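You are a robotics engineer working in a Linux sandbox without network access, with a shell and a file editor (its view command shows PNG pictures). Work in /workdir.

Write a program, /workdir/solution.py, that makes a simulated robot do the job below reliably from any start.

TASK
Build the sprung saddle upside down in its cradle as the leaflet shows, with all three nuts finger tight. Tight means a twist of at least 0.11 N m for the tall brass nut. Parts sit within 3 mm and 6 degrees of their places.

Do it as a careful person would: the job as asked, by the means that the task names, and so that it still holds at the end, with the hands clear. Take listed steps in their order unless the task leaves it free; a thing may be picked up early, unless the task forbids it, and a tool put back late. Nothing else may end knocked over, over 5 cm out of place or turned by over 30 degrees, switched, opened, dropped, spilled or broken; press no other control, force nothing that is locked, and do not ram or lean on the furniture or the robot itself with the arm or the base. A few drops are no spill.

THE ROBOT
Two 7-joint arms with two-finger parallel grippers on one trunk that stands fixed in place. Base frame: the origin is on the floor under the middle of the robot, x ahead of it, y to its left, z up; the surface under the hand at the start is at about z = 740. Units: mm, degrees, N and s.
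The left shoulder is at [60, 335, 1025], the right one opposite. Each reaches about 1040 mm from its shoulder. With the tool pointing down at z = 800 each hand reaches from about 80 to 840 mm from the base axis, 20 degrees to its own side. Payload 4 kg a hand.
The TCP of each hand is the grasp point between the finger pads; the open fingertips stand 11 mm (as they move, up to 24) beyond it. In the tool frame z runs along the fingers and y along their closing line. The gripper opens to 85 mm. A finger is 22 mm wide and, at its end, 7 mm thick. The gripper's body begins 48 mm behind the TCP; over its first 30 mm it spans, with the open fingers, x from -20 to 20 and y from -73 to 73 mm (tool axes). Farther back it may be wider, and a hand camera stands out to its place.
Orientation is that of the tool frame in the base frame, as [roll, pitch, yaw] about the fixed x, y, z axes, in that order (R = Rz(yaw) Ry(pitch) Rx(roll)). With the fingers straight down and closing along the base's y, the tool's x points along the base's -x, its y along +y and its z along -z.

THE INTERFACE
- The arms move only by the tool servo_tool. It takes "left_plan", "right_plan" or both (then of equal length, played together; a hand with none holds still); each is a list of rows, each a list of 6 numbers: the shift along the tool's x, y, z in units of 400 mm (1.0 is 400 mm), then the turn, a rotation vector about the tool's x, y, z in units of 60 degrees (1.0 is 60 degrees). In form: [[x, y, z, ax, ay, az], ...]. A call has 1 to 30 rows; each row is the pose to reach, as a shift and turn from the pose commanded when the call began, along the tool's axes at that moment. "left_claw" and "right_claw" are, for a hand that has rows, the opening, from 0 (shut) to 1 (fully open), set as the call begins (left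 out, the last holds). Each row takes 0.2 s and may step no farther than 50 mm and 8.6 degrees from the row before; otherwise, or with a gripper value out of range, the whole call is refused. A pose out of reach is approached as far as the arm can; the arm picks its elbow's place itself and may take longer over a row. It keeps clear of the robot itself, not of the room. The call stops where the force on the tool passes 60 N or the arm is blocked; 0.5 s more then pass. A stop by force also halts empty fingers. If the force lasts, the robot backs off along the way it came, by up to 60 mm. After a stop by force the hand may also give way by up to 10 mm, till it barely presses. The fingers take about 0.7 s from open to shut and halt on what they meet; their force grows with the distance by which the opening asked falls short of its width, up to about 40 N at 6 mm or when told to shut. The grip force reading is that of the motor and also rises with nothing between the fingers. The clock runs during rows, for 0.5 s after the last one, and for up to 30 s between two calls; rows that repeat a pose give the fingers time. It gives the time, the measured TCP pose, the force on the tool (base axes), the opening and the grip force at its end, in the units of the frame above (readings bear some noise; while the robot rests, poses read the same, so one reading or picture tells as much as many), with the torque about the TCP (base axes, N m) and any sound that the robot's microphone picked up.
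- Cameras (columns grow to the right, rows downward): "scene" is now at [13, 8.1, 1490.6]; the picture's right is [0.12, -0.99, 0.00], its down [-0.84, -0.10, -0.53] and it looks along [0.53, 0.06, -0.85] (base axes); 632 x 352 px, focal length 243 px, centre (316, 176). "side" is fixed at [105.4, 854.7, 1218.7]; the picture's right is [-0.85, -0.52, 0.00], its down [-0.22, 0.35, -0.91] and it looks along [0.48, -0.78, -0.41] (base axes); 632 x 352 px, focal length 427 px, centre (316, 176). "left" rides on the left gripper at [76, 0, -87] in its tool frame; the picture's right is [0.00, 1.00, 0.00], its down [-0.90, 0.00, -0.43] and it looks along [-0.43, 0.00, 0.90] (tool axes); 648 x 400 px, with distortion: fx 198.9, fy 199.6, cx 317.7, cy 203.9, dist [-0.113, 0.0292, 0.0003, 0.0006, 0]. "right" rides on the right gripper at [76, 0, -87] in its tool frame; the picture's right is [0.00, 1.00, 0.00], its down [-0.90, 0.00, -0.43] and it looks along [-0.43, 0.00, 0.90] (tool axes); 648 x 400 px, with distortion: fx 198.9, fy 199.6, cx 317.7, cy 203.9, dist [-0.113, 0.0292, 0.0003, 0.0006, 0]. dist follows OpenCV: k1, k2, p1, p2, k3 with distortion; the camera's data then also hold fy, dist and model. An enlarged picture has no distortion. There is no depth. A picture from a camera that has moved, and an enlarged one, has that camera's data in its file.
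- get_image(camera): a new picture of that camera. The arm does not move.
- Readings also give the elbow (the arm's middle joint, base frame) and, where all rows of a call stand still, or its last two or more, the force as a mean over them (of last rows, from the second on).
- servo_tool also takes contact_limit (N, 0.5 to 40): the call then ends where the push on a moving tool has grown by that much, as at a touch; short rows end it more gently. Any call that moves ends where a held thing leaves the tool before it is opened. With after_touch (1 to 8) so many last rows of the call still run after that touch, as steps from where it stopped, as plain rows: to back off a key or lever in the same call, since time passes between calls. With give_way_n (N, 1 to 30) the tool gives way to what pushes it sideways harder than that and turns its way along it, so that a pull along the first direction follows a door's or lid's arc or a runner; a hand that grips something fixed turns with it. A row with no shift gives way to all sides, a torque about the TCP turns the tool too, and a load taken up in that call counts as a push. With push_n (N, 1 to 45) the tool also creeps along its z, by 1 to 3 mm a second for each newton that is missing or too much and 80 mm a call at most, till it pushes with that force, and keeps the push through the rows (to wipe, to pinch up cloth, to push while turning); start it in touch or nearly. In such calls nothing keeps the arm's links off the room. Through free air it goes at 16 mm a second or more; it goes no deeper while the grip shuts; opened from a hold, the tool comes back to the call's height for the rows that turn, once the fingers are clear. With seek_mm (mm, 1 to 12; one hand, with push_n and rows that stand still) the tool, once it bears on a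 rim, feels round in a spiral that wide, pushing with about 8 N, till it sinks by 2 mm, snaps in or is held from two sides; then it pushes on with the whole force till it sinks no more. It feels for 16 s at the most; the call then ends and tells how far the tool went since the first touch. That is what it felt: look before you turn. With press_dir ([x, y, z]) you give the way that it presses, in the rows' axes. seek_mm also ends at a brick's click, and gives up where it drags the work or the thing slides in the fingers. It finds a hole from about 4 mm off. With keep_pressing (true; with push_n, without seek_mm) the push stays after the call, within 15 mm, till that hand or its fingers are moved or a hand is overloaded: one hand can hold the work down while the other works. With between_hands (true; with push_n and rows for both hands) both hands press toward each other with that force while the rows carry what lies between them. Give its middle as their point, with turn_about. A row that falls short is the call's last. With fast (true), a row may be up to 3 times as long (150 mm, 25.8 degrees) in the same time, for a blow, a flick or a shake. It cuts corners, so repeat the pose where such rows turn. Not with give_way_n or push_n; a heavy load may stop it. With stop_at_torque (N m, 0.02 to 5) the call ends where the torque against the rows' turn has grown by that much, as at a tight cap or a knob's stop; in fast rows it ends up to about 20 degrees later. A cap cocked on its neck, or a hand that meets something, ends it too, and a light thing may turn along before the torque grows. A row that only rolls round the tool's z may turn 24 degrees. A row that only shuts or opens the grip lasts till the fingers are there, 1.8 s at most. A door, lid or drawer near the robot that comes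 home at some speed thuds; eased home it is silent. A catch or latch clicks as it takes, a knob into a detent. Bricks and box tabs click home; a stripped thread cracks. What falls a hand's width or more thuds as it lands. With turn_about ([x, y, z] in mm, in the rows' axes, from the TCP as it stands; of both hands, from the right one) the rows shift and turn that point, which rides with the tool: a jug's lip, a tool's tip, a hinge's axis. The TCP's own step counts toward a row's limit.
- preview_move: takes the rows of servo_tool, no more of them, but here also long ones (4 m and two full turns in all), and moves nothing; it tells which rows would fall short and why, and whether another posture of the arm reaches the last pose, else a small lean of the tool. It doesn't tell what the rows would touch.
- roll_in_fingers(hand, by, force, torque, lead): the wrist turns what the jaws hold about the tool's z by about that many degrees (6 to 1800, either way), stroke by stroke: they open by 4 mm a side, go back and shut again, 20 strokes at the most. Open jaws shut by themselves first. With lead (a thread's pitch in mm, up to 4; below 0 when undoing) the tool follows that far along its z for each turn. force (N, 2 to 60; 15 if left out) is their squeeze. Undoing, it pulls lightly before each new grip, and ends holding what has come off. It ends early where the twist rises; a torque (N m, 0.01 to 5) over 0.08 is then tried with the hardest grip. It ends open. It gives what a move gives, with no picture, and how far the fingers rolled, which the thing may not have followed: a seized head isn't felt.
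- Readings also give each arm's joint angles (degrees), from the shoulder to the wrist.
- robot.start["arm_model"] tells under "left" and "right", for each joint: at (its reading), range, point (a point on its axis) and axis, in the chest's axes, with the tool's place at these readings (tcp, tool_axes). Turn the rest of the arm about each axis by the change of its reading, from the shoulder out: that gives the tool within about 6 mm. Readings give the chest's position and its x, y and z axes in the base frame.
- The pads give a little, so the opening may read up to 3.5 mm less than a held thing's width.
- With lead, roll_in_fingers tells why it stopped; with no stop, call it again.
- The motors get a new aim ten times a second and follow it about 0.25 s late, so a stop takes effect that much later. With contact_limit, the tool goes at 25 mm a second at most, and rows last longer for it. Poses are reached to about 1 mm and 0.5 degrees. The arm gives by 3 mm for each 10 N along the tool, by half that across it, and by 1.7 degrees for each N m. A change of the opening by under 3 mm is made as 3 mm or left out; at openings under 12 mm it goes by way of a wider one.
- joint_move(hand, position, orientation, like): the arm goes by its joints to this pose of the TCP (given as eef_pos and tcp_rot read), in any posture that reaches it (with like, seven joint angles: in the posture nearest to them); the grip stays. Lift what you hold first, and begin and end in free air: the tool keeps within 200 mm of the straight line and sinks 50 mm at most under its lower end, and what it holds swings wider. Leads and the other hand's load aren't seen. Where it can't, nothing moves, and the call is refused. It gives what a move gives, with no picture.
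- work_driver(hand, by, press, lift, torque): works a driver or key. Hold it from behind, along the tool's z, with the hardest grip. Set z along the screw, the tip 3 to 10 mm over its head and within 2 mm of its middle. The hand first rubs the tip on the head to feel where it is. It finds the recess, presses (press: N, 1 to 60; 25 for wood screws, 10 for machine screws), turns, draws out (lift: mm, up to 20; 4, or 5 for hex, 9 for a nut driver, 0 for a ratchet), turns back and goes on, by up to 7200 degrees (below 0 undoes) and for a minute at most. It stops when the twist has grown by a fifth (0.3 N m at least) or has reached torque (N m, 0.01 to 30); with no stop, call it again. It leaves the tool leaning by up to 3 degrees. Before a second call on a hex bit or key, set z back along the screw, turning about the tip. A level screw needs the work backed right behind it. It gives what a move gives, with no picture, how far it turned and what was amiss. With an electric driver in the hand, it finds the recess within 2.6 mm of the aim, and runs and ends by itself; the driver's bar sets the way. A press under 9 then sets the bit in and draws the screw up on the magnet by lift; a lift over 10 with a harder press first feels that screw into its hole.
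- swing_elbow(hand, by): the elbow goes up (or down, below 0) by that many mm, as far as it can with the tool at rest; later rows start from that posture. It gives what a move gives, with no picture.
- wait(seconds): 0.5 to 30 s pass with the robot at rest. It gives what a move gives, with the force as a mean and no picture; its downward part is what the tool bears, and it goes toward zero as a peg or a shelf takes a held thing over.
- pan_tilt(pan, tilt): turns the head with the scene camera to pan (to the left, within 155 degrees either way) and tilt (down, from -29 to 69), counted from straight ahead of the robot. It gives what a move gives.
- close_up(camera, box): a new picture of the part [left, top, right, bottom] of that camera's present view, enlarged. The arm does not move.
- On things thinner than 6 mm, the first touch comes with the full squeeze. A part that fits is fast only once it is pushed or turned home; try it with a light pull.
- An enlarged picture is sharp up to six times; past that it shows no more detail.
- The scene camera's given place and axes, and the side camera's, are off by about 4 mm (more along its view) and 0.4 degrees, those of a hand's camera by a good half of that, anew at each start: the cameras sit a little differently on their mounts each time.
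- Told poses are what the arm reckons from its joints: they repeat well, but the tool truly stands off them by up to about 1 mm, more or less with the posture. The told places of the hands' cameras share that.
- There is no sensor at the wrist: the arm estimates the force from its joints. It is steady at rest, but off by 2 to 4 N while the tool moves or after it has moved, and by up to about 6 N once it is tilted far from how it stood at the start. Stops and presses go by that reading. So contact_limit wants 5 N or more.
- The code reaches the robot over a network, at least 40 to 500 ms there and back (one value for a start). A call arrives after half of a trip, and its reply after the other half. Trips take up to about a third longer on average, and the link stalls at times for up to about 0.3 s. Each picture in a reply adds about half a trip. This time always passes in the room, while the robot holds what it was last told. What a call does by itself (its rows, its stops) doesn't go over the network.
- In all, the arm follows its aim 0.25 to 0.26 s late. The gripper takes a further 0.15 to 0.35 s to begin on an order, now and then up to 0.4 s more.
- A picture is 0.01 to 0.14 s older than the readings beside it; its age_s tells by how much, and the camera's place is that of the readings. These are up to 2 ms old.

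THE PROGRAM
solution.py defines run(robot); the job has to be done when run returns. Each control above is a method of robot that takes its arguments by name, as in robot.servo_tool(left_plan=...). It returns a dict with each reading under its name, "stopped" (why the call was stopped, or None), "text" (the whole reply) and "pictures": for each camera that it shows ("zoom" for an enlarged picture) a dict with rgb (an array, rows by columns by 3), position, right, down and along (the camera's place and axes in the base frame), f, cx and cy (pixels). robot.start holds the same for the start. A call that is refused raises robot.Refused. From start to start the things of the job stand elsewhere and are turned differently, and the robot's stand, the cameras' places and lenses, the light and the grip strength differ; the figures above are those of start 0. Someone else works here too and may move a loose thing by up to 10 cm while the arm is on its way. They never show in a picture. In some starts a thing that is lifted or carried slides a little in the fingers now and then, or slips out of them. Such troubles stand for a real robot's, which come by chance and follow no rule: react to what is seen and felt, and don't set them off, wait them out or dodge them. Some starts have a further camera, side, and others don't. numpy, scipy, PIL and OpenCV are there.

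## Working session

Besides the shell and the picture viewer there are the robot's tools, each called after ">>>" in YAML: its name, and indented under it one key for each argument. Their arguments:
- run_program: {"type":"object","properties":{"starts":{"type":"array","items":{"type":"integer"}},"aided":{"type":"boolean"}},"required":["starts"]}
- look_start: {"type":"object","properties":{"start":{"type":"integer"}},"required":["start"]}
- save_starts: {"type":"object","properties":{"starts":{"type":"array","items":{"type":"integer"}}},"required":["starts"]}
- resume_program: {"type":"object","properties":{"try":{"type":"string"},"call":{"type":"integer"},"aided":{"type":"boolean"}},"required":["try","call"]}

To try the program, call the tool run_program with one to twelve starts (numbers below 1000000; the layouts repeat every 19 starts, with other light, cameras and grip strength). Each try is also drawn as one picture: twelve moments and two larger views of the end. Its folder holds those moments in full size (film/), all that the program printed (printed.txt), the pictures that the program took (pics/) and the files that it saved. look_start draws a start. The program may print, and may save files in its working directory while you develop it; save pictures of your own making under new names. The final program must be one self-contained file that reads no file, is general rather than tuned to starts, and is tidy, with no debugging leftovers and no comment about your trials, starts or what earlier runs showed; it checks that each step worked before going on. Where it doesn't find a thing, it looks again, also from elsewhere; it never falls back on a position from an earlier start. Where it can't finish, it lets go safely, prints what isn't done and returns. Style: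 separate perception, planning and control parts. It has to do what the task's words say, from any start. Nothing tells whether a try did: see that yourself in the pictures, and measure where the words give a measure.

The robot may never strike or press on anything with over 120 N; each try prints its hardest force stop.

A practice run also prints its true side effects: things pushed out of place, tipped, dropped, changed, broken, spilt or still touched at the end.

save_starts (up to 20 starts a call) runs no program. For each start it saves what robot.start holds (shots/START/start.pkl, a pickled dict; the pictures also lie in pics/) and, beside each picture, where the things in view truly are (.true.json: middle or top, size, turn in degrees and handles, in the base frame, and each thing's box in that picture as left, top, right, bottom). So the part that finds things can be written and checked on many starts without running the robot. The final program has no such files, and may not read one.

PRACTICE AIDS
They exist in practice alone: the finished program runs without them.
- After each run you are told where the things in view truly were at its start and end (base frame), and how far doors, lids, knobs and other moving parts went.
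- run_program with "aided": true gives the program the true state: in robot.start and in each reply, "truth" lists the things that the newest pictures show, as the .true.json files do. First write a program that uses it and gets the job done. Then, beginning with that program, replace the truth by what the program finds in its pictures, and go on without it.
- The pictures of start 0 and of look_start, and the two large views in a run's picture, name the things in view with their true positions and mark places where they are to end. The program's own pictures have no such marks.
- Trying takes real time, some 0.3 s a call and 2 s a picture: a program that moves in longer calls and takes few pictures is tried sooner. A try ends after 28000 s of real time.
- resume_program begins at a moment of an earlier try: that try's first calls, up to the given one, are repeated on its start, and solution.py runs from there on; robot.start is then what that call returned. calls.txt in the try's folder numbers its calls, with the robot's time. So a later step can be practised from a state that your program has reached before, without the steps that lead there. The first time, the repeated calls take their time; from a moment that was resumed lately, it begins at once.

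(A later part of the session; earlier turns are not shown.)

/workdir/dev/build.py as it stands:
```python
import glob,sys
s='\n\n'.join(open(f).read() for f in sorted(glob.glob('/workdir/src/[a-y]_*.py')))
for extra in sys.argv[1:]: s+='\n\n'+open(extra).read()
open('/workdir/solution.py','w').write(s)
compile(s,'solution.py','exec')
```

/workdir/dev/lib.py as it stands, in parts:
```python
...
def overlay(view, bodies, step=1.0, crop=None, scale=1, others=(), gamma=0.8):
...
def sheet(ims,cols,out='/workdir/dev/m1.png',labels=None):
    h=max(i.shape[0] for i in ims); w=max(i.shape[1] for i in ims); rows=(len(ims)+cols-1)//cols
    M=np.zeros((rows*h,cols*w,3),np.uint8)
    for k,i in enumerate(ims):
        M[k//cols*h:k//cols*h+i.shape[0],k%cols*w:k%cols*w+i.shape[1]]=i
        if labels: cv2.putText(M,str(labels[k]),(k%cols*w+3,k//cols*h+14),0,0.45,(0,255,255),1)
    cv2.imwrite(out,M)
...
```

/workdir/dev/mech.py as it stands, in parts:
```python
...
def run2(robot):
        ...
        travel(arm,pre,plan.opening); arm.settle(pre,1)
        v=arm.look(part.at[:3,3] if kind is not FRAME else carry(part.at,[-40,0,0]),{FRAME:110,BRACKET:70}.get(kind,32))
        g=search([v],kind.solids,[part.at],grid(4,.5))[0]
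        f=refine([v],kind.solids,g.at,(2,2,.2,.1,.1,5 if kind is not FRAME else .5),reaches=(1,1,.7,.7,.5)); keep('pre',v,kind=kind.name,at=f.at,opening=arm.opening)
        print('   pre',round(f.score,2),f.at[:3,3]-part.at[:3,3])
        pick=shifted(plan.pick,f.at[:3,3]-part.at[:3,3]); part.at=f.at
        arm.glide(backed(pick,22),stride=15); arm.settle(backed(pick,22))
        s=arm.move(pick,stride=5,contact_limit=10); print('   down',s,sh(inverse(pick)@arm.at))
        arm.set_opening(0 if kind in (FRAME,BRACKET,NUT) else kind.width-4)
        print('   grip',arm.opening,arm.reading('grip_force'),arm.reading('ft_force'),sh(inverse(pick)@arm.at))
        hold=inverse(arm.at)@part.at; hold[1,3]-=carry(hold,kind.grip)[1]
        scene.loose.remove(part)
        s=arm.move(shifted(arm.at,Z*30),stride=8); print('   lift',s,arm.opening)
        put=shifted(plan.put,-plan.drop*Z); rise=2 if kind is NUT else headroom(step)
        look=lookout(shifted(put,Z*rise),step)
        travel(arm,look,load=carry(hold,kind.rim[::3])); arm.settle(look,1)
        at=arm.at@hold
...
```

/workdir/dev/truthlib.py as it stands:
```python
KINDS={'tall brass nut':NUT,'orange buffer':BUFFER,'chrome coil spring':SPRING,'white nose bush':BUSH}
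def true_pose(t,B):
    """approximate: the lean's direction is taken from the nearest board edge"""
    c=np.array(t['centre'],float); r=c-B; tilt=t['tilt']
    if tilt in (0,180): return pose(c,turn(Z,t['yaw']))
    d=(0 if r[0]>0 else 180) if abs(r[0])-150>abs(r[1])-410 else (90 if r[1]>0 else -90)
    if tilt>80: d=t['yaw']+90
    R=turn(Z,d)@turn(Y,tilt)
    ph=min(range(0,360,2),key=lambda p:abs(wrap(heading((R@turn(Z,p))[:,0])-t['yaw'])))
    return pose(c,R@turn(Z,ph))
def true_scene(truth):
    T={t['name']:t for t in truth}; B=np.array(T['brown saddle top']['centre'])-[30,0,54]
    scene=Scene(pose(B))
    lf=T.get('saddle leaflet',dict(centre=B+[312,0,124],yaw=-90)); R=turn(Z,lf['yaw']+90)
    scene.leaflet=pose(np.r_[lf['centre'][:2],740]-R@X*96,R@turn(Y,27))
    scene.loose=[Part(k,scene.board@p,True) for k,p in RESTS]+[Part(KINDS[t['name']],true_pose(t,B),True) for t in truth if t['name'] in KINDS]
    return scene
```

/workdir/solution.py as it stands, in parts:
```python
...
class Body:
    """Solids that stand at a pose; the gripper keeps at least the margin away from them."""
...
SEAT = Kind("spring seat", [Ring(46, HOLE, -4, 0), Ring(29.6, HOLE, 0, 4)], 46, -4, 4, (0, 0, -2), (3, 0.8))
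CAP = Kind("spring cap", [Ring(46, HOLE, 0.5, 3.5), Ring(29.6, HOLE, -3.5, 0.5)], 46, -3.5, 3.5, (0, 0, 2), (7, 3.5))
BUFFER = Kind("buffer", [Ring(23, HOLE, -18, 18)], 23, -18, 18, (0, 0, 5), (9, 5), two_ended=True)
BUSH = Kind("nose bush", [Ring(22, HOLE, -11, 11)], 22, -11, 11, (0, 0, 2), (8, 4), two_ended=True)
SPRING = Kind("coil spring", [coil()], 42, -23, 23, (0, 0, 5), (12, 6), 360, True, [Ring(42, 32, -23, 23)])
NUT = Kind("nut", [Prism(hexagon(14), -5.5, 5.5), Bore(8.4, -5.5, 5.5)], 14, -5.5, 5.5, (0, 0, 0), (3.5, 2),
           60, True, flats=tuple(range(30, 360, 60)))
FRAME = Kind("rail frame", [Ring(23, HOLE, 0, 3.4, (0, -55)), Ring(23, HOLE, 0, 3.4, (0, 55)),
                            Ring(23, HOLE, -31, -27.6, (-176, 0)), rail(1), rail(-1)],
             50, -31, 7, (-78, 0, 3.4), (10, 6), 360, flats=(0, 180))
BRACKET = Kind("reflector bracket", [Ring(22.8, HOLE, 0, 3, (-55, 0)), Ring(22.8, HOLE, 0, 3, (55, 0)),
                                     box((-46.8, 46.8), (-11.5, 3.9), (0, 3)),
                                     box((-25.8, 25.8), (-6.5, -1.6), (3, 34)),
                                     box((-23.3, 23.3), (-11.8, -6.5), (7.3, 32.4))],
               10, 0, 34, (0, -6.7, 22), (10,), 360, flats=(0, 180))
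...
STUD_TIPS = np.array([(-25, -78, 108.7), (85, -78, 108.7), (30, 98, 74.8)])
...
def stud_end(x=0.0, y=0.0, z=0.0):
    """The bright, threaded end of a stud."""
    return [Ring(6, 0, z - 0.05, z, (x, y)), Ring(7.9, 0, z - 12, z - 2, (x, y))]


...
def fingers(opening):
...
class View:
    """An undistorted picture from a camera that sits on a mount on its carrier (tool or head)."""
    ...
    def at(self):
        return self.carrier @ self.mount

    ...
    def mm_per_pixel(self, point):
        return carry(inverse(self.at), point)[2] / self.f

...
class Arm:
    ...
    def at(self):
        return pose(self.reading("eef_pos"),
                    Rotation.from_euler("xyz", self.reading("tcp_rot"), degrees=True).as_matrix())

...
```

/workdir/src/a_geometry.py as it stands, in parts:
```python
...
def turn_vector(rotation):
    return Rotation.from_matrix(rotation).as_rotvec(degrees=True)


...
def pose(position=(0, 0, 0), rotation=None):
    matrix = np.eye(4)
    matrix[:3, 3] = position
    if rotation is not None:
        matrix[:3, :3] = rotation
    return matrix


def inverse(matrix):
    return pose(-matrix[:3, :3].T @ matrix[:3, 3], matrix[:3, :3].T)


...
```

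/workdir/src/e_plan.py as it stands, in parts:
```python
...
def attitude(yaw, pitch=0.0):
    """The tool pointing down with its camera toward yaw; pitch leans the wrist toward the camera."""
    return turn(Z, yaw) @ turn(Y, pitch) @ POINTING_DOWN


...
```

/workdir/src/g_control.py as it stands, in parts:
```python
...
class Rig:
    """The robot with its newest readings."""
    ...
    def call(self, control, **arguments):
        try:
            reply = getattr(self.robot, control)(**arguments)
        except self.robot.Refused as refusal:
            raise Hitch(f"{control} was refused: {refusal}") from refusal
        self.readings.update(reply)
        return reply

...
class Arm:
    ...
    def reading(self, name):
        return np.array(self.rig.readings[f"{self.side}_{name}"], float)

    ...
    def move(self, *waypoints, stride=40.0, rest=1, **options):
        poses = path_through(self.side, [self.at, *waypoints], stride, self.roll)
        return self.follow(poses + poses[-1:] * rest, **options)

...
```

>>> run_program:
  starts: [0]
  aided: true

```text
start 0: the program ran to its end; ended at 71 s after 38 calls; force stops 0; side effects: none; picture: runs/008_start0/film.png
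truly, at the start (base frame, mm): black spring seat middle [625.0, -115.0, 765.0], turned -90.0 degrees; orange buffer middle [388.0, 57.0, 767.0], turned -4.0 degrees; chrome coil spring middle [362.0, -105.0, 769.0], turned 72.0 degrees; silver spring cap middle [625.0, -190.0, 764.0], turned -90.0 degrees; black spring seat middle [555.0, -115.0, 765.0], turned -90.0 degrees; orange buffer middle [400.0, -167.0, 767.0], turned 150.0 degrees; chrome coil spring middle [443.0, -380.0, 763.0], turned 80.0 degrees; silver spring cap middle [555.0, -190.0, 764.0], turned -90.0 degrees; white nose bush middle [640.0, -364.0, 751.0], turned -25.0 degrees; black rail frame middle [500.0, 340.0, 780.0], turned 0.0 degrees; red reflector bracket middle [505.0, 480.0, 778.0], turned -90.0 degrees; tall brass nut middle [649.0, -298.0, 754.0], turned 105.0 degrees; tall brass nut middle [496.0, -86.0, 754.0], turned -149.0 degrees; tall brass nut middle [484.0, -235.0, 754.0], turned -132.0 degrees; brown saddle top middle [555.0, 95.0, 803.0], turned -90.0 degrees; saddle job board middle [525.0, 95.0, 768.0], turned -90.0 degrees
truly, at the end (base frame, mm): black spring seat middle [625.0, -115.0, 765.0], turned -90.0 degrees; orange buffer middle [388.0, 57.0, 767.0], turned -4.0 degrees; chrome coil spring middle [362.0, -105.0, 769.0], turned 72.0 degrees; silver spring cap middle [625.0, -190.0, 764.0], turned -90.0 degrees; black spring seat middle [574.0, -15.0, 793.0], turned -94.0 degrees; orange buffer middle [400.0, -167.0, 767.0], turned 150.0 degrees; chrome coil spring middle [443.0, -380.0, 763.0], turned 80.0 degrees; silver spring cap middle [555.0, -190.0, 764.0], turned -90.0 degrees; white nose bush middle [640.0, -364.0, 751.0], turned -25.0 degrees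; black rail frame middle [500.0, 340.0, 780.0], turned 0.0 degrees; red reflector bracket middle [505.0, 480.0, 778.0], turned -90.0 degrees; tall brass nut middle [649.0, -298.0, 754.0], turned 105.0 degrees; tall brass nut middle [496.0, -86.0, 754.0], turned -149.0 degrees; tall brass nut middle [484.0, -235.0, 754.0], turned -132.0 degrees; brown saddle top middle [555.0, 95.0, 803.0], turned -90.0 degrees; saddle job board middle [525.0, 95.0, 768.0], turned -90.0 degrees
B [525.  95. 749.] 14
left pads 0.81 saddle 0.8 [ 0.02  0.    0.2  -0.    0.01  0.04] [-0.13  0.33 -0.03  0.19  0.06  0.01]
right pads 0.81 saddle 0.8 [ 0.42  0.55  0.61  0.02 -0.    0.01] [ 0.05 -0.26  0.04 -0.15 -0.03 -0.02]
-- spring seat on the far rear stud right 5.7 t 50.1
   pre 0.39 [ 0.69  0.39 -0.11]
   down None [-0.2   0.22  0.43  0.2   0.    0.1 ]
   grip 44.5 19.0 [ 0.7 -0.3  1.9] [-0.06  0.36  0.13 -0.2  -0.3   0.1 ]
   lift None 44.5
Traceback (most recent call last):
  File "solution.py", line 1206, in run
    try: run2(robot)
         ~~~~^^^^^^^
  File "solution.py", line 1259, in run2
    travel(arm,look,load=carry(hold,kind.rim[::3])); arm.settle(look,1)
    ~~~~~~^^^^^^^^^^^^^^^^^^^^^^^^^^^^^^^^^^^^^^^^^
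  File "solution.py", line 1215, in travel
    arm.glide(*r,opening=opening); arm.raise_elbow()
    ~~~~~~~~~^^^^^^^^^^^^^^^^^^^^
  File "solution.py", line 1148, in glide
    raise Hitch(f"the {self.side} arm stopped: {stopped}")
<run_path>.Hitch: the right arm stopped: stopped in row 7 (right hand): the held thing left the tool; the commanded pose is now the measured one
```

```bash
cd /workdir/dev; cat >> lib.py <<'E'
def logview(e): return View(e['pic'],e['carrier'],e['mount'],[Body(fingers(e['opening']+.5),e['carrier'])] if 'opening' in e else [])
BYNAME={k.name:k for k in (SEAT,CAP,BUFFER,BUSH,SPRING,NUT,FRAME,BRACKET)}
def logsheet(run,tags=None,cols=4,scale=.5,sel=slice(None),out='/workdir/dev/m1.png'):
    L=[e for e in pickle.load(open(f'/workdir/runs/{run}/log.pkl','rb')) if tags is None or e['tag'] in tags][sel]; ims=[]
    for e in L:
        v=logview(e); b=[Body(BYNAME[e['kind']].solids,e['at'])] if 'kind' in e else [Body([s for k in e['studs'] for s in stud_end(*STUD_TIPS[k])],e['at'])] if 'studs' in e else []
        ims.append(overlay(v,b,step=5*v.mm_per_pixel(b[0].at[:3,3])/scale if b else 1,scale=scale))
    sheet(ims,cols,out,labels=[e['tag'] for e in L])
E
python3 -c "
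from lib import *
logsheet('008_start0',scale=1,cols=1)"; tail -8 ../runs/008_start0/calls.txt; wc -l ../solution.py
```

```text
31 61.3 s servo_tool
32 62.2 s servo_tool
33 63.2 s servo_tool
34 65.0 s servo_tool
35 66.5 s servo_tool
36 67.6 s wait
37 69.1 s servo_tool
38 70.8 s servo_tool
1290 ../solution.py
```

View /workdir/dev/m1.png

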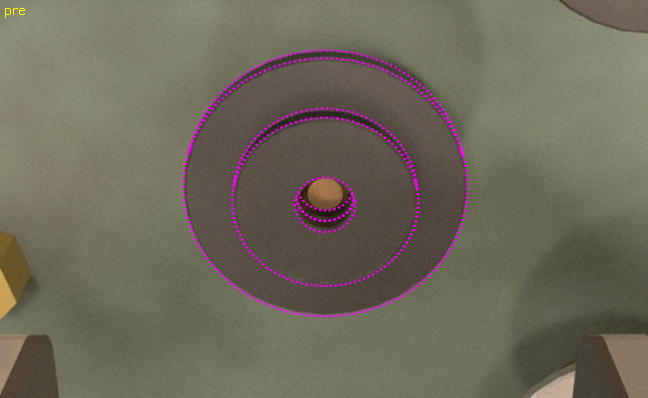

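View /workdir/runs/008_start0/film.png

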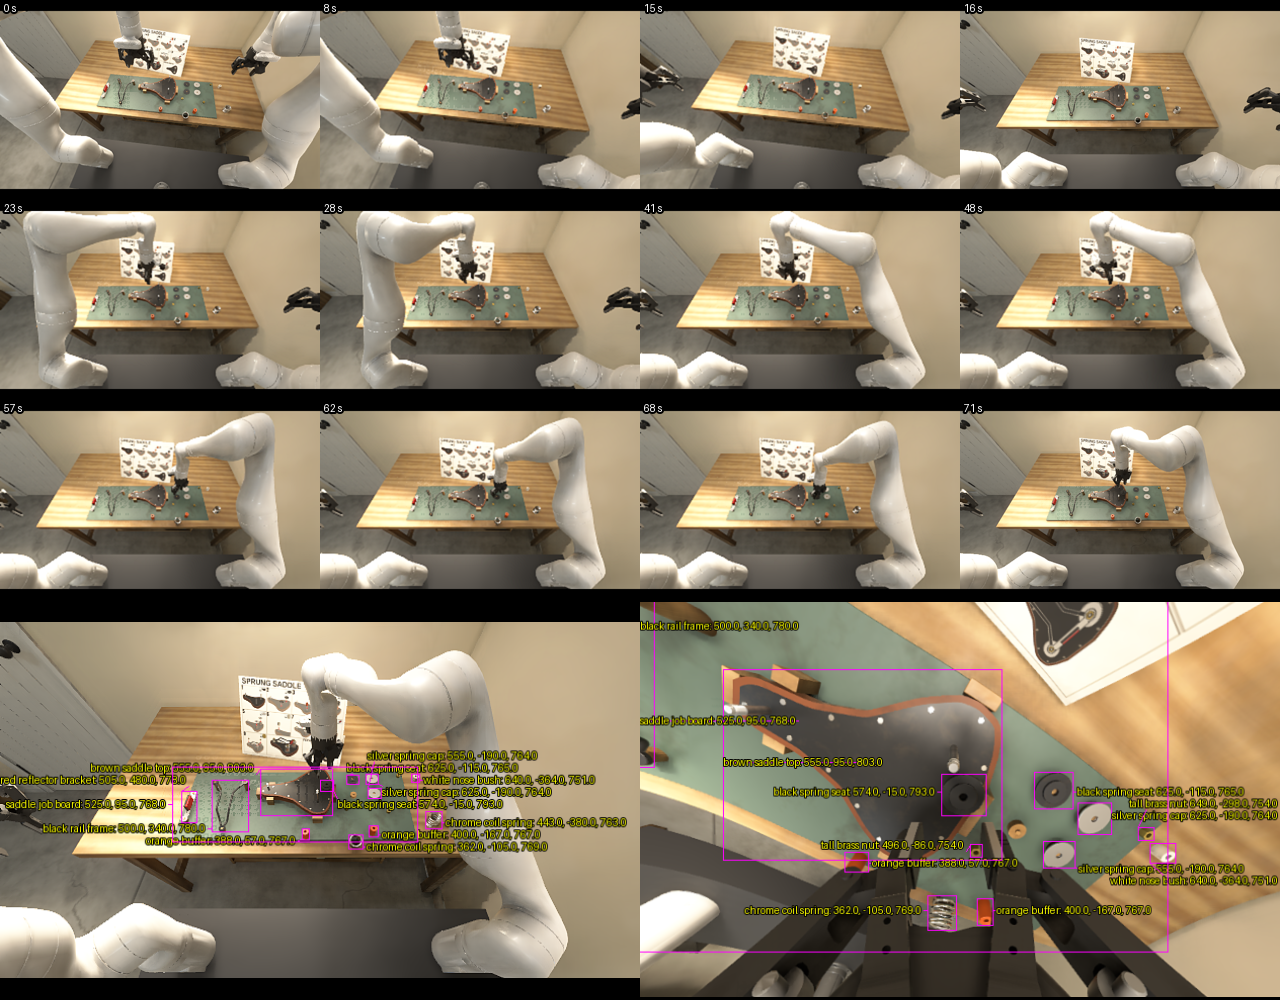

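```bash
cd /workdir/dev; sed -i 's/arm.set_opening(0 if kind in (FRAME,BRACKET,NUT) else kind.width-4)/arm.set_opening(0)/' mech.py; python3 build.py truthlib.py mech.py; (python3 t1.py 4 5 6 7 8 9 10 11 12 13 14 15 16 17 18 > plan.txt 2>&1 &)
```

```text
(no output)
```

>>> run_program:
  starts: [0,19]
  aided: true

```text
start 0: the program ran to its end; ended at 102 s after 60 calls; force stops 0; side effects: saddle seat on the floor; picture: runs/009_start0/film.png
truly, at the start (base frame, mm): black spring seat middle [625.0, -115.0, 765.0], turned -90.0 degrees; orange buffer middle [388.0, 57.0, 767.0], turned -4.0 degrees; chrome coil spring middle [362.0, -105.0, 769.0], turned 72.0 degrees; silver spring cap middle [625.0, -190.0, 764.0], turned -90.0 degrees; black spring seat middle [555.0, -115.0, 765.0], turned -90.0 degrees; orange buffer middle [400.0, -167.0, 767.0], turned 150.0 degrees; chrome coil spring middle [443.0, -380.0, 763.0], turned 80.0 degrees; silver spring cap middle [555.0, -190.0, 764.0], turned -90.0 degrees; white nose bush middle [640.0, -364.0, 751.0], turned -25.0 degrees; black rail frame middle [500.0, 340.0, 780.0], turned 0.0 degrees; red reflector bracket middle [505.0, 480.0, 778.0], turned -90.0 degrees; tall brass nut middle [649.0, -298.0, 754.0], turned 105.0 degrees; tall brass nut middle [496.0, -86.0, 754.0], turned -149.0 degrees; tall brass nut middle [484.0, -235.0, 754.0], turned -132.0 degrees; brown saddle top middle [555.0, 95.0, 803.0], turned -90.0 degrees; saddle job board middle [525.0, 95.0, 768.0], turned -90.0 degrees
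truly, at the end (base frame, mm): black spring seat middle [241.0, 62.0, 635.0], turned 166.0 degrees; orange buffer middle [388.0, 57.0, 767.0], turned -4.0 degrees; chrome coil spring middle [362.0, -105.0, 769.0], turned 72.0 degrees; silver spring cap middle [625.0, -190.0, 764.0], turned -90.0 degrees; black spring seat middle [611.0, 18.0, 793.0], turned -104.0 degrees; orange buffer middle [400.0, -167.0, 767.0], turned 150.0 degrees; chrome coil spring middle [443.0, -380.0, 763.0], turned 80.0 degrees; silver spring cap middle [555.0, -190.0, 764.0], turned -90.0 degrees; white nose bush middle [640.0, -364.0, 751.0], turned -25.0 degrees; black rail frame middle [500.0, 340.0, 780.0], turned 0.0 degrees; red reflector bracket middle [505.0, 480.0, 778.0], turned -90.0 degrees; tall brass nut middle [649.0, -298.0, 754.0], turned 105.0 degrees; tall brass nut middle [496.0, -86.0, 754.0], turned -149.0 degrees; tall brass nut middle [484.0, -235.0, 754.0], turned -132.0 degrees; brown saddle top middle [555.0, 95.0, 803.0], turned -90.0 degrees; saddle job board middle [525.0, 95.0, 768.0], turned -90.0 degrees
B [525.  95. 749.] 14
left pads 0.82 saddle 0.8 [-0.02 -0.1   0.2  -0.    0.01  0.05] [-0.13  0.34 -0.05  0.19  0.07  0.01]
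right pads 0.81 saddle 0.79 [ 0.6   0.71  0.56  0.02 -0.02  0.02] [ 0.12 -0.2   0.03 -0.11 -0.06  0.01]
-- spring seat on the far rear stud right 5.7 t 50.4
   pre 0.38 [ 0.59  0.74 -0.12]
   down None [-0.16 -0.25  0.12  0.3  -0.2  -0.1 ]
   grip 44.5 39.3 [-0.4  0.9  2.7] [-0.09 -0.18 -0.18  0.3  -0.2  -0.1 ]
   lift None 44.5
   held 0.4 [-0.8  -0.02  1.02] [ 0.03  0.94 -0.51] 44.5
   stud 0.74 [ 0.1  -0.05  0.   -0.    0.    0.  ]
   over [ 0.15  0.2   0.58 -0.06 -0.34  0.2 ] [-0.1  0.8  1.5]
   enter None [ 0.15  0.39  5.78  0.33 -0.14 -0.3 ] [-1.4  0.4  6.9]
   slide None [-0.22  0.02 -4.91  0.14  0.26  0.2 ] [1.1 0.3 1.7]
   seat None [-0.04 -0.   -2.72 -0.37  0.06 -0.3 ] [0.7 0.1 1.7]
   truth [([611.0, 18.0, 793.0], 0)] [610.71  17.67 792.57]
-- spring seat on the near rear stud right 5.7 t 88.2
   pre 0.43 [ 0.76  0.35 -0.12]
   down None [ 0.28  0.06 -0.19  0.1   0.    0.1 ]
   grip 44.5 39.5 [0.1 0.2 2.5] [ 0.28  0.06 -0.29  0.1   0.    0.1 ]
   lift None 44.5
Traceback (most recent call last):
  File "solution.py", line 1206, in run
    try: run2(robot)
         ~~~~^^^^^^^
  File "solution.py", line 1259, in run2
    travel(arm,look,load=carry(hold,kind.rim[::3])); arm.settle(look,1)
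    ~~~~~~^^^^^^^^^^^^^^^^^^^^^^^^^^^^^^^^^^^^^^^^^
  File "solution.py", line 1215, in travel
    arm.glide(*r,opening=opening); arm.raise_elbow()
    ~~~~~~~~~^^^^^^^^^^^^^^^^^^^^
  File "solution.py", line 1148, in glide
    raise Hitch(f"the {self.side} arm stopped: {stopped}")
<run_path>.Hitch: the right arm stopped: stopped in row 7 (right hand): the held thing left the tool; the commanded pose is now the measured one

start 19: the program ran to its end; ended at 124 s after 75 calls; force stops 0; side effects: saddle seat is still touched; picture: runs/009_start19/film.png
truly, at the start (base frame, mm): black spring seat middle [625.0, -115.0, 765.0], turned -90.0 degrees; orange buffer middle [388.0, 57.0, 767.0], turned -4.0 degrees; chrome coil spring middle [362.0, -105.0, 769.0], turned 72.0 degrees; silver spring cap middle [625.0, -190.0, 764.0], turned -90.0 degrees; black spring seat middle [555.0, -115.0, 765.0], turned -90.0 degrees; orange buffer middle [400.0, -167.0, 767.0], turned 150.0 degrees; chrome coil spring middle [443.0, -380.0, 763.0], turned 80.0 degrees; silver spring cap middle [555.0, -190.0, 764.0], turned -90.0 degrees; white nose bush middle [640.0, -364.0, 751.0], turned -25.0 degrees; black rail frame middle [500.0, 340.0, 780.0], turned 0.0 degrees; red reflector bracket middle [505.0, 480.0, 778.0], turned -90.0 degrees; tall brass nut middle [649.0, -298.0, 754.0], turned 105.0 degrees; tall brass nut middle [496.0, -86.0, 754.0], turned -149.0 degrees; tall brass nut middle [484.0, -235.0, 754.0], turned -132.0 degrees; brown saddle top middle [555.0, 95.0, 803.0], turned -90.0 degrees; saddle job board middle [525.0, 95.0, 768.0], turned -90.0 degrees
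truly, at the end (base frame, mm): black spring seat middle [502.0, 18.0, 866.0], turned -90.0 degrees; orange buffer middle [388.0, 57.0, 767.0], turned -4.0 degrees; chrome coil spring middle [362.0, -105.0, 769.0], turned 72.0 degrees; silver spring cap middle [625.0, -190.0, 764.0], turned -90.0 degrees; black spring seat middle [610.0, 18.0, 793.0], turned -105.0 degrees; orange buffer middle [400.0, -167.0, 767.0], turned 150.0 degrees; chrome coil spring middle [443.0, -380.0, 763.0], turned 80.0 degrees; silver spring cap middle [555.0, -190.0, 764.0], turned -90.0 degrees; white nose bush middle [640.0, -364.0, 751.0], turned -25.0 degrees; black rail frame middle [500.0, 340.0, 780.0], turned 0.0 degrees; red reflector bracket middle [505.0, 480.0, 778.0], turned -90.0 degrees; tall brass nut middle [649.0, -298.0, 754.0], turned 105.0 degrees; tall brass nut middle [496.0, -86.0, 754.0], turned -149.0 degrees; tall brass nut middle [484.0, -235.0, 754.0], turned -132.0 degrees; brown saddle top middle [555.0, 95.0, 803.0], turned -90.0 degrees; saddle job board middle [525.0, 95.0, 768.0], turned -90.0 degrees
B [525.  95. 749.] 14
left pads 0.8 saddle 0.74 [-0.02  0.07  0.17 -0.01 -0.   -0.1 ] [-0.13 -0.05 -0.02 -0.04  0.04 -0.08]
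right pads 0.78 saddle 0.77 [ 0.07  0.01  0.25 -0.    0.02 -0.02] [ 0.17 -0.09  0.03 -0.06 -0.08 -0.  ]
-- spring seat on the far rear stud right 5.7 t 53.5
   pre 0.5 [ 0.05 -0.07 -0.15]
   down None [-0.2   0.13 -0.31 -0.2   0.   -0.2 ]
   grip 44.4 35.8 [0.3 0.1 0.3] [ 0.02 -0.22 -0.71  0.1  -0.2   0.2 ]
   lift None 44.4
   held 0.51 [-0.53 -0.04  1.1 ] [ 0.02  0.07 -0.09] 44.4
   stud 0.8 [ 0.1   0.15 -0.   -0.    0.   -0.  ]
   over [-0.1   0.37 -0.63 -0.28  0.18  0.  ] [-0.2  0.1 -1.5]
   enter None [-0.14  0.33  8.87  0.12 -0.02  0.  ] [-0.7 -1.1 -1.2]
   slide stopped in row 4 (right hand): the force on the tool changed by as much as was asked; the commanded pose now lies on the row's line, as far along as the tool got [  0.33   0.47 -55.83   0.12  -0.02   0.  ] [-0.1  0.3 -1.2]
   seat None [-0.66 -0.29 -2.63  0.12  0.08  0.  ] [ 0.3  0.  -0.7]
   truth [([610.0, 18.0, 793.0], 0)] [610.17  17.14 792.22]
-- spring seat on the near rear stud right 5.7 t 100.9
   pre 0.45 [ 0.25  0.26 -0.15]
   down None [-0.07  0.14 -0.11 -0.3  -0.3  -0.  ]
   grip 44.4 35.7 [-0.5  0.  -0.4] [-0.07  0.14 -0.31 -0.3  -0.3  -0.  ]
   lift None 44.4
   held 0.51 [-1.34 -0.04  1.37] [-0.02 -0.11  0.05] 44.4
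   stud 0.79 [ 0.88 -0.34 -0.   -0.    0.   -0.  ]
Traceback (most recent call last):
  File "solution.py", line 1206, in run
    try: run2(robot)
         ~~~~^^^^^^^
  File "solution.py", line 1272, in run2
    arm.glide(shifted(over,Z*9),over,stride=15); arm.settle(over,.25); print('   over',sh(inverse(over)@arm.at),arm.reading('ft_force'))
                                                 ~~~~~~~~~~^^^^^^^^^^
  File "solution.py", line 1162, in settle
    raise Hitch(f"the {self.side} arm does not get to its aim")
<run_path>.Hitch: the right arm does not get to its aim
```

```bash
cd /workdir/dev; cat plan.txt; cat > arm.py <<'E'
np.set_printoptions(precision=2,suppress=True,linewidth=200)
def sh(T): return np.r_[T[:3,3],turn_vector(T[:3,:3])]
def run(robot):
    rig=Rig(robot); arm=rig.arms['right']; T=pose([520,-200,900],attitude(15))
    print(arm.move(T)); print('first',sh(inverse(T)@arm.at))
    def raw(rows,tag,**kw):
        r=rig.call('servo_tool',right_plan=[[x/400,y/400,z/400,0,0,0] for x,y,z in rows],**kw); print(tag,sh(inverse(T)@arm.at),arm.reading('ft_force'),r['stopped'])
    for k in range(3): raw([(0,0,0)]*2,'zero')
    rig.call('wait',seconds=2); print('wait',sh(inverse(T)@arm.at))
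    for k in range(6): raw([(.2,0,0)]*2,'x+.2')
    for k in range(6): raw([(-.2,0,0)]*2,'x-.2')
    for k in range(3): raw([(0,.5,0)]*2,'y+.5')
    for k in range(3): raw([(0,-.5,0)]*2,'y-.5')
    for k in range(4): raw([(0,0,1),(0,0,2),(0,0,3)],'z+3')
    for k in range(2): raw([(0,0,-2),(0,0,-4),(0,0,-6)],'z-6')
    for k in range(3): raw([(0,0,-10),(0,0,-5),(0,0,0),(0,0,0)],'updown')
    for k in range(2): raw([(10,0,0),(5,0,0),(0,0,0),(0,0,0)],'xback')
    for k in range(2): raw([(-10,0,0),(-5,0,0),(0,0,0),(0,0,0)],'-xback')
E
python3 build.py arm.py; cat ../runs/009_start0/calls.txt | tail -5; ls ../runs/009_start0/film
```

```text
== layout 4 [475.  95. 749.] 14
  nut on the far rear stud             stand right [ 291. -282.   -4.] tilt 0 cost 7.9 lean 12/12 open 28 drop 0 endtilt 0 [ 3.5   0.   22.49] 5.2s
  time 10.4
== layout 5 [425. -55. 749.] 14
  buffer on the far rear stud          stand right [ -77. -442.    2.] tilt 90 cost 12.7 lean 26/52 open 37 drop 0 endtilt 12 [-4.49  0.   21.4 ] 4.2s
  time 9.5
== layout 6 [475.  -5. 749.] 14
  coil spring on the near rear stud    fit right [-155. -401.   20.] tilt 22 cost 7.0 lean 8/30 open 56 drop 0 endtilt 0 [ 2.5   0.   14.76] 0.2s
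  nut on the far rear stud             stand right [-168. -186.   -2.] tilt 90 cost 19.5 lean 26/40 open 28 drop 4 endtilt 24 [ 3.5   0.   22.49] 10.3s
  time 15.9
== layout 7 [475.  45. 749.] 14
  buffer on the far rear stud          stand right [-175.   32.    2.] tilt 90 cost 11.0 lean 45/45 open 37 drop 0 endtilt 0 [ 0.04 -0.   22.74] 6.1s
  time 11.2
== layout 8 [425. 145. 749.] 14
  spring seat on the near rear stud    fit left [ 100. -210.   16.] tilt 0 cost 6.0 lean 0/0 open 60 drop 4 endtilt 0 [ 0.    0.   16.84] 0.7s
  time 5.6
== layout 9 [375. -55. 749.] 14
  nut on the far rear stud             stand right [-106. -424.   -2.] tilt 90 cost 19.4 lean 38/28 open 28 drop 4 endtilt 156 [ 7.    0.   22.49] 3.3s
  nut on the nose stud                 stand right [-140. -349.    5.] tilt 0 cost 8.4 lean 24/24 open 28 drop 0 endtilt 0 [ 7.    0.   22.49] 4.1s
  time 12.6
== layout 10 [525.  45. 749.] 14
  !!! nut on the nose stud [ 164. -313.   -2.] 90
  time 7.4
== layout 11 [475. 145. 749.] 14
  nose bush on the nose stud           fit right [ 134. -408.   11.] tilt 0 cost 6.3 lean 10/10 open 36 drop 0 endtilt 0 [-0.35  0.   22.22] 0.4s
  time 5.0
== layout 12 [475. 145. 749.] 14
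  coil spring on the near rear stud    stand right [  26. -453.   11.] tilt 90 cost 9.0 lean 38/52 open 56 drop 0 endtilt 180 [-0.44  0.   13.51] 1.9s
  nose bush on the nose stud           fit right [-142. -458.    2.] tilt 0 cost 10.0 lean 10/10 open 36 drop 0 endtilt 0 [ 0.35  0.   22.22] 0.4s
  nut on the far rear stud             stand left [ -76. -427.   -2.] tilt 90 cost 18.7 lean 45/33 open 28 drop 6 endtilt 12 [ 7.    0.   22.49] 7.7s
  time 14.2
== layout 13 [425.  45. 749.] 14
  nose bush on the nose stud           fit right [ 271. -247.    2.] tilt 0 cost 8.5 lean 20/20 open 36 drop 0 endtilt 0 [ 0.68 -0.   22.13] 1.2s
  time 5.5
== layout 14 [475.  45. 749.] 14
  time 4.8
== layout 15 [525.  95. 749.] 14
  nut on the nose stud                 stand right [ 146. -218.    5.] tilt 0 cost 4.7 lean 0/0 open 28 drop 0 endtilt 0 [ 0.    0.   20.99] 1.9s
  time 7.4
== layout 16 [575.  45. 749.] 14
  spring seat on the far rear stud     fit right [  30. -210.   16.] tilt 0 cost 6.6 lean 0/0 open 60 drop 2 endtilt 0 [ 0.    0.   19.04] 0.8s
  nut on the far rear stud             stand right [-163. -143.   -4.] tilt 0 cost 7.4 lean 0/0 open 28 drop 0 endtilt 0 [ 7.    0.   20.99] 4.8s
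  nut on the near rear stud            stand right [ 214. -284.   -4.] tilt 0 cost 6.4 lean 12/12 open 28 drop 0 endtilt 0 [-3.5   0.   22.49] 3.9s
  time 14.2
== layout 17 [425.  -5. 749.] 14
  nut on the far rear stud             stand right [-184. -211.   -4.] tilt 0 cost 7.2 lean 12/12 open 28 drop 0 endtilt 0 [ 3.5   0.   22.49] 4.5s
  time 9.9
== layout 18 [525. 145. 749.] 14
  spring seat on the far rear stud     fit left [  30. -210.   16.] tilt 0 cost 6.0 lean 0/0 open 60 drop 4 endtilt 0 [ 0.    0.   16.84] 0.8s
  nose bush on the nose stud           fit left [-162. -273.    2.] tilt 0 cost 6.7 lean 0/0 open 36 drop 0 endtilt 0 [ 3.5   0.   22.26] 1.7s
  time 6.3
56 94.8 s servo_tool
57 96.8 s servo_tool
58 97.9 s wait
59 99.4 s servo_tool
60 101.5 s servo_tool
00_0s.png
01_15s.png
02_16s.png
03_28s.png
04_34s.png
05_49s.png
06_57s.png
07_68s.png
08_74s.png
09_85s.png
10_91s.png
11_102s.png
```

>>> run_program:
  starts: [19]

```text
start 19: the program ran to its end; ended at 45 s after 37 calls; force stops 0; side effects: none; picture: runs/010_start19/film.png
truly, at the start (base frame, mm): black spring seat middle [625.0, -115.0, 765.0], turned -90.0 degrees; orange buffer middle [388.0, 57.0, 767.0], turned -4.0 degrees; chrome coil spring middle [362.0, -105.0, 769.0], turned 72.0 degrees; silver spring cap middle [625.0, -190.0, 764.0], turned -90.0 degrees; black spring seat middle [555.0, -115.0, 765.0], turned -90.0 degrees; orange buffer middle [400.0, -167.0, 767.0], turned 150.0 degrees; chrome coil spring middle [443.0, -380.0, 763.0], turned 80.0 degrees; silver spring cap middle [555.0, -190.0, 764.0], turned -90.0 degrees; white nose bush middle [640.0, -364.0, 751.0], turned -25.0 degrees; black rail frame middle [500.0, 340.0,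 780.0], turned 0.0 degrees; red reflector bracket middle [505.0, 480.0, 778.0], turned -90.0 degrees; tall brass nut middle [649.0, -298.0, 754.0], turned 105.0 degrees; tall brass nut middle [496.0, -86.0, 754.0], turned -149.0 degrees; tall brass nut middle [484.0, -235.0, 754.0], turned -132.0 degrees; brown saddle top middle [555.0, 95.0, 803.0], turned -90.0 degrees; saddle job board middle [525.0, 95.0, 768.0], turned -90.0 degrees
truly, at the end (base frame, mm): black spring seat middle [625.0, -115.0, 765.0], turned -90.0 degrees; orange buffer middle [388.0, 57.0, 767.0], turned -4.0 degrees; chrome coil spring middle [362.0, -105.0, 769.0], turned 72.0 degrees; silver spring cap middle [625.0, -190.0, 764.0], turned -90.0 degrees; black spring seat middle [555.0, -115.0, 765.0], turned -90.0 degrees; orange buffer middle [400.0, -167.0, 767.0], turned 150.0 degrees; chrome coil spring middle [443.0, -380.0, 763.0], turned 80.0 degrees; silver spring cap middle [555.0, -190.0, 764.0], turned -90.0 degrees; white nose bush middle [640.0, -364.0, 751.0], turned -25.0 degrees; black rail frame middle [500.0, 340.0, 780.0], turned 0.0 degrees; red reflector bracket middle [505.0, 480.0, 778.0], turned -90.0 degrees; tall brass nut middle [649.0, -298.0, 754.0], turned 105.0 degrees; tall brass nut middle [496.0, -86.0, 754.0], turned -149.0 degrees; tall brass nut middle [484.0, -235.0, 754.0], turned -132.0 degrees; brown saddle top middle [555.0, 95.0, 803.0], turned -90.0 degrees; saddle job board middle [525.0, 95.0, 768.0], turned -90.0 degrees
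None
first [ 0.77  0.21  0.2  -0.1   0.    0.  ]
zero [ 0.75  0.3   0.2  -0.1   0.    0.  ] [-1.2 -0.1 -0.5] None
zero [ 0.65  0.28  0.2  -0.1   0.    0.  ] [-1.3 -0.2 -0.5] None
zero [ 0.75  0.3   0.2  -0.1   0.    0.  ] [-1.2 -0.2 -0.5] None
wait [ 0.65  0.28  0.2  -0.1   0.    0.  ]
x+.2 [ 0.75  0.3   0.2  -0.1   0.    0.  ] [-1.3 -0.3 -0.4] None
x+.2 [ 0.65  0.28  0.2  -0.1   0.    0.  ] [-1.2 -0.1 -0.5] None
x+.2 [ 0.75  0.3   0.2  -0.1   0.    0.  ] [-1.2 -0.1 -0.4] None
x+.2 [ 0.75  0.3   0.2  -0.1   0.    0.  ] [-1.2  0.  -0.5] None
x+.2 [ 0.75  0.3   0.2  -0.1   0.    0.  ] [-1.2 -0.2 -0.4] None
x+.2 [ 1.57  0.32  0.2  -0.1   0.    0.  ] [-1.5 -0.4 -1.1] None
x-.2 [ 1.57  0.32  0.   -0.1   0.    0.  ] [-1.5 -0.4 -1.1] None
x-.2 [ 1.57  0.32  0.1  -0.1   0.    0.  ] [-1.5 -0.4 -1.2] None
x-.2 [ 0.44 -0.09  0.   -0.1   0.    0.  ] [-1.  -0.5 -0.8] None
x-.2 [ 0.53 -0.06  0.   -0.1   0.    0.  ] [-0.9 -0.5 -0.7] None
x-.2 [ 0.53 -0.06  0.   -0.1   0.    0.  ] [-1.  -0.6 -0.9] None
x-.2 [ 0.53 -0.06  0.   -0.1   0.    0.  ] [-0.9 -0.5 -0.9] None
y+.5 [ 0.25  1.   -0.2  -0.1   0.    0.  ] [-0.7 -0.1 -0.6] None
y+.5 [ 0.35  1.02 -0.2  -0.1   0.    0.  ] [-0.8 -0.1 -0.6] None
y+.5 [-0.18  1.82 -0.1  -0.1   0.    0.  ] [-0.5 -0.3 -0.9] None
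y-.5 [ 0.18  0.88 -0.1  -0.1   0.    0.  ] [-1.1 -0.2 -0.9] None
y-.5 [ 0.15  0.97  0.   -0.1   0.    0.  ] [-1.1 -0.3 -0.9] None
y-.5 [ 0.75 -0.11 -0.1  -0.1   0.    0.  ] [-1.  -0.5 -0.8] None
z+3 [ 0.66 -0.13  2.5  -0.1   0.    0.  ] [-0.3 -0.4 -0.5] None
z+3 [ 0.1   0.03  6.   -0.1   0.    0.  ] [-0.2  0.1 -0.3] None
z+3 [ 0.27 -0.24  8.5  -0.1   0.    0.  ] [ 0.5  0.3 -0.2] None
z+3 [ 0.27 -0.24 11.8  -0.1   0.    0.  ] [-0.1  0.8  0. ] None
z-6 [-0.17 -0.15  5.1  -0.1   0.    0.  ] [-0.5  0.4  0.1] None
z-6 [ 0.27 -0.24 -0.5  -0.1   0.    0.  ] [-0.3  0.  -1.4] None
updown [ 0.03 -0.1  -0.2  -0.1   0.    0.  ] [-0.4 -0.5 -0.9] None
updown [ 0.19  0.05  0.   -0.1   0.    0.  ] [ 0.5  0.2 -0.7] None
updown [ 0.   0.   0.  -0.1  0.   0. ] [ 0.   0.7 -0.7] None
xback [-0.01  0.41  0.1  -0.1   0.    0.  ] [ 0.9 -0.2 -1.2] None
xback [ 0.36  0.2  -1.1  -0.1   0.    0.  ] [-0.2  0.9 -1.3] None
-xback [ 0.35  0.61 -0.7  -0.1   0.    0.  ] [-1.5 -0.5 -1.8] None
-xback [ 0.19  0.05 -0.4  -0.1   0.    0.  ] [-1.  -0.4 -0.5] None
```

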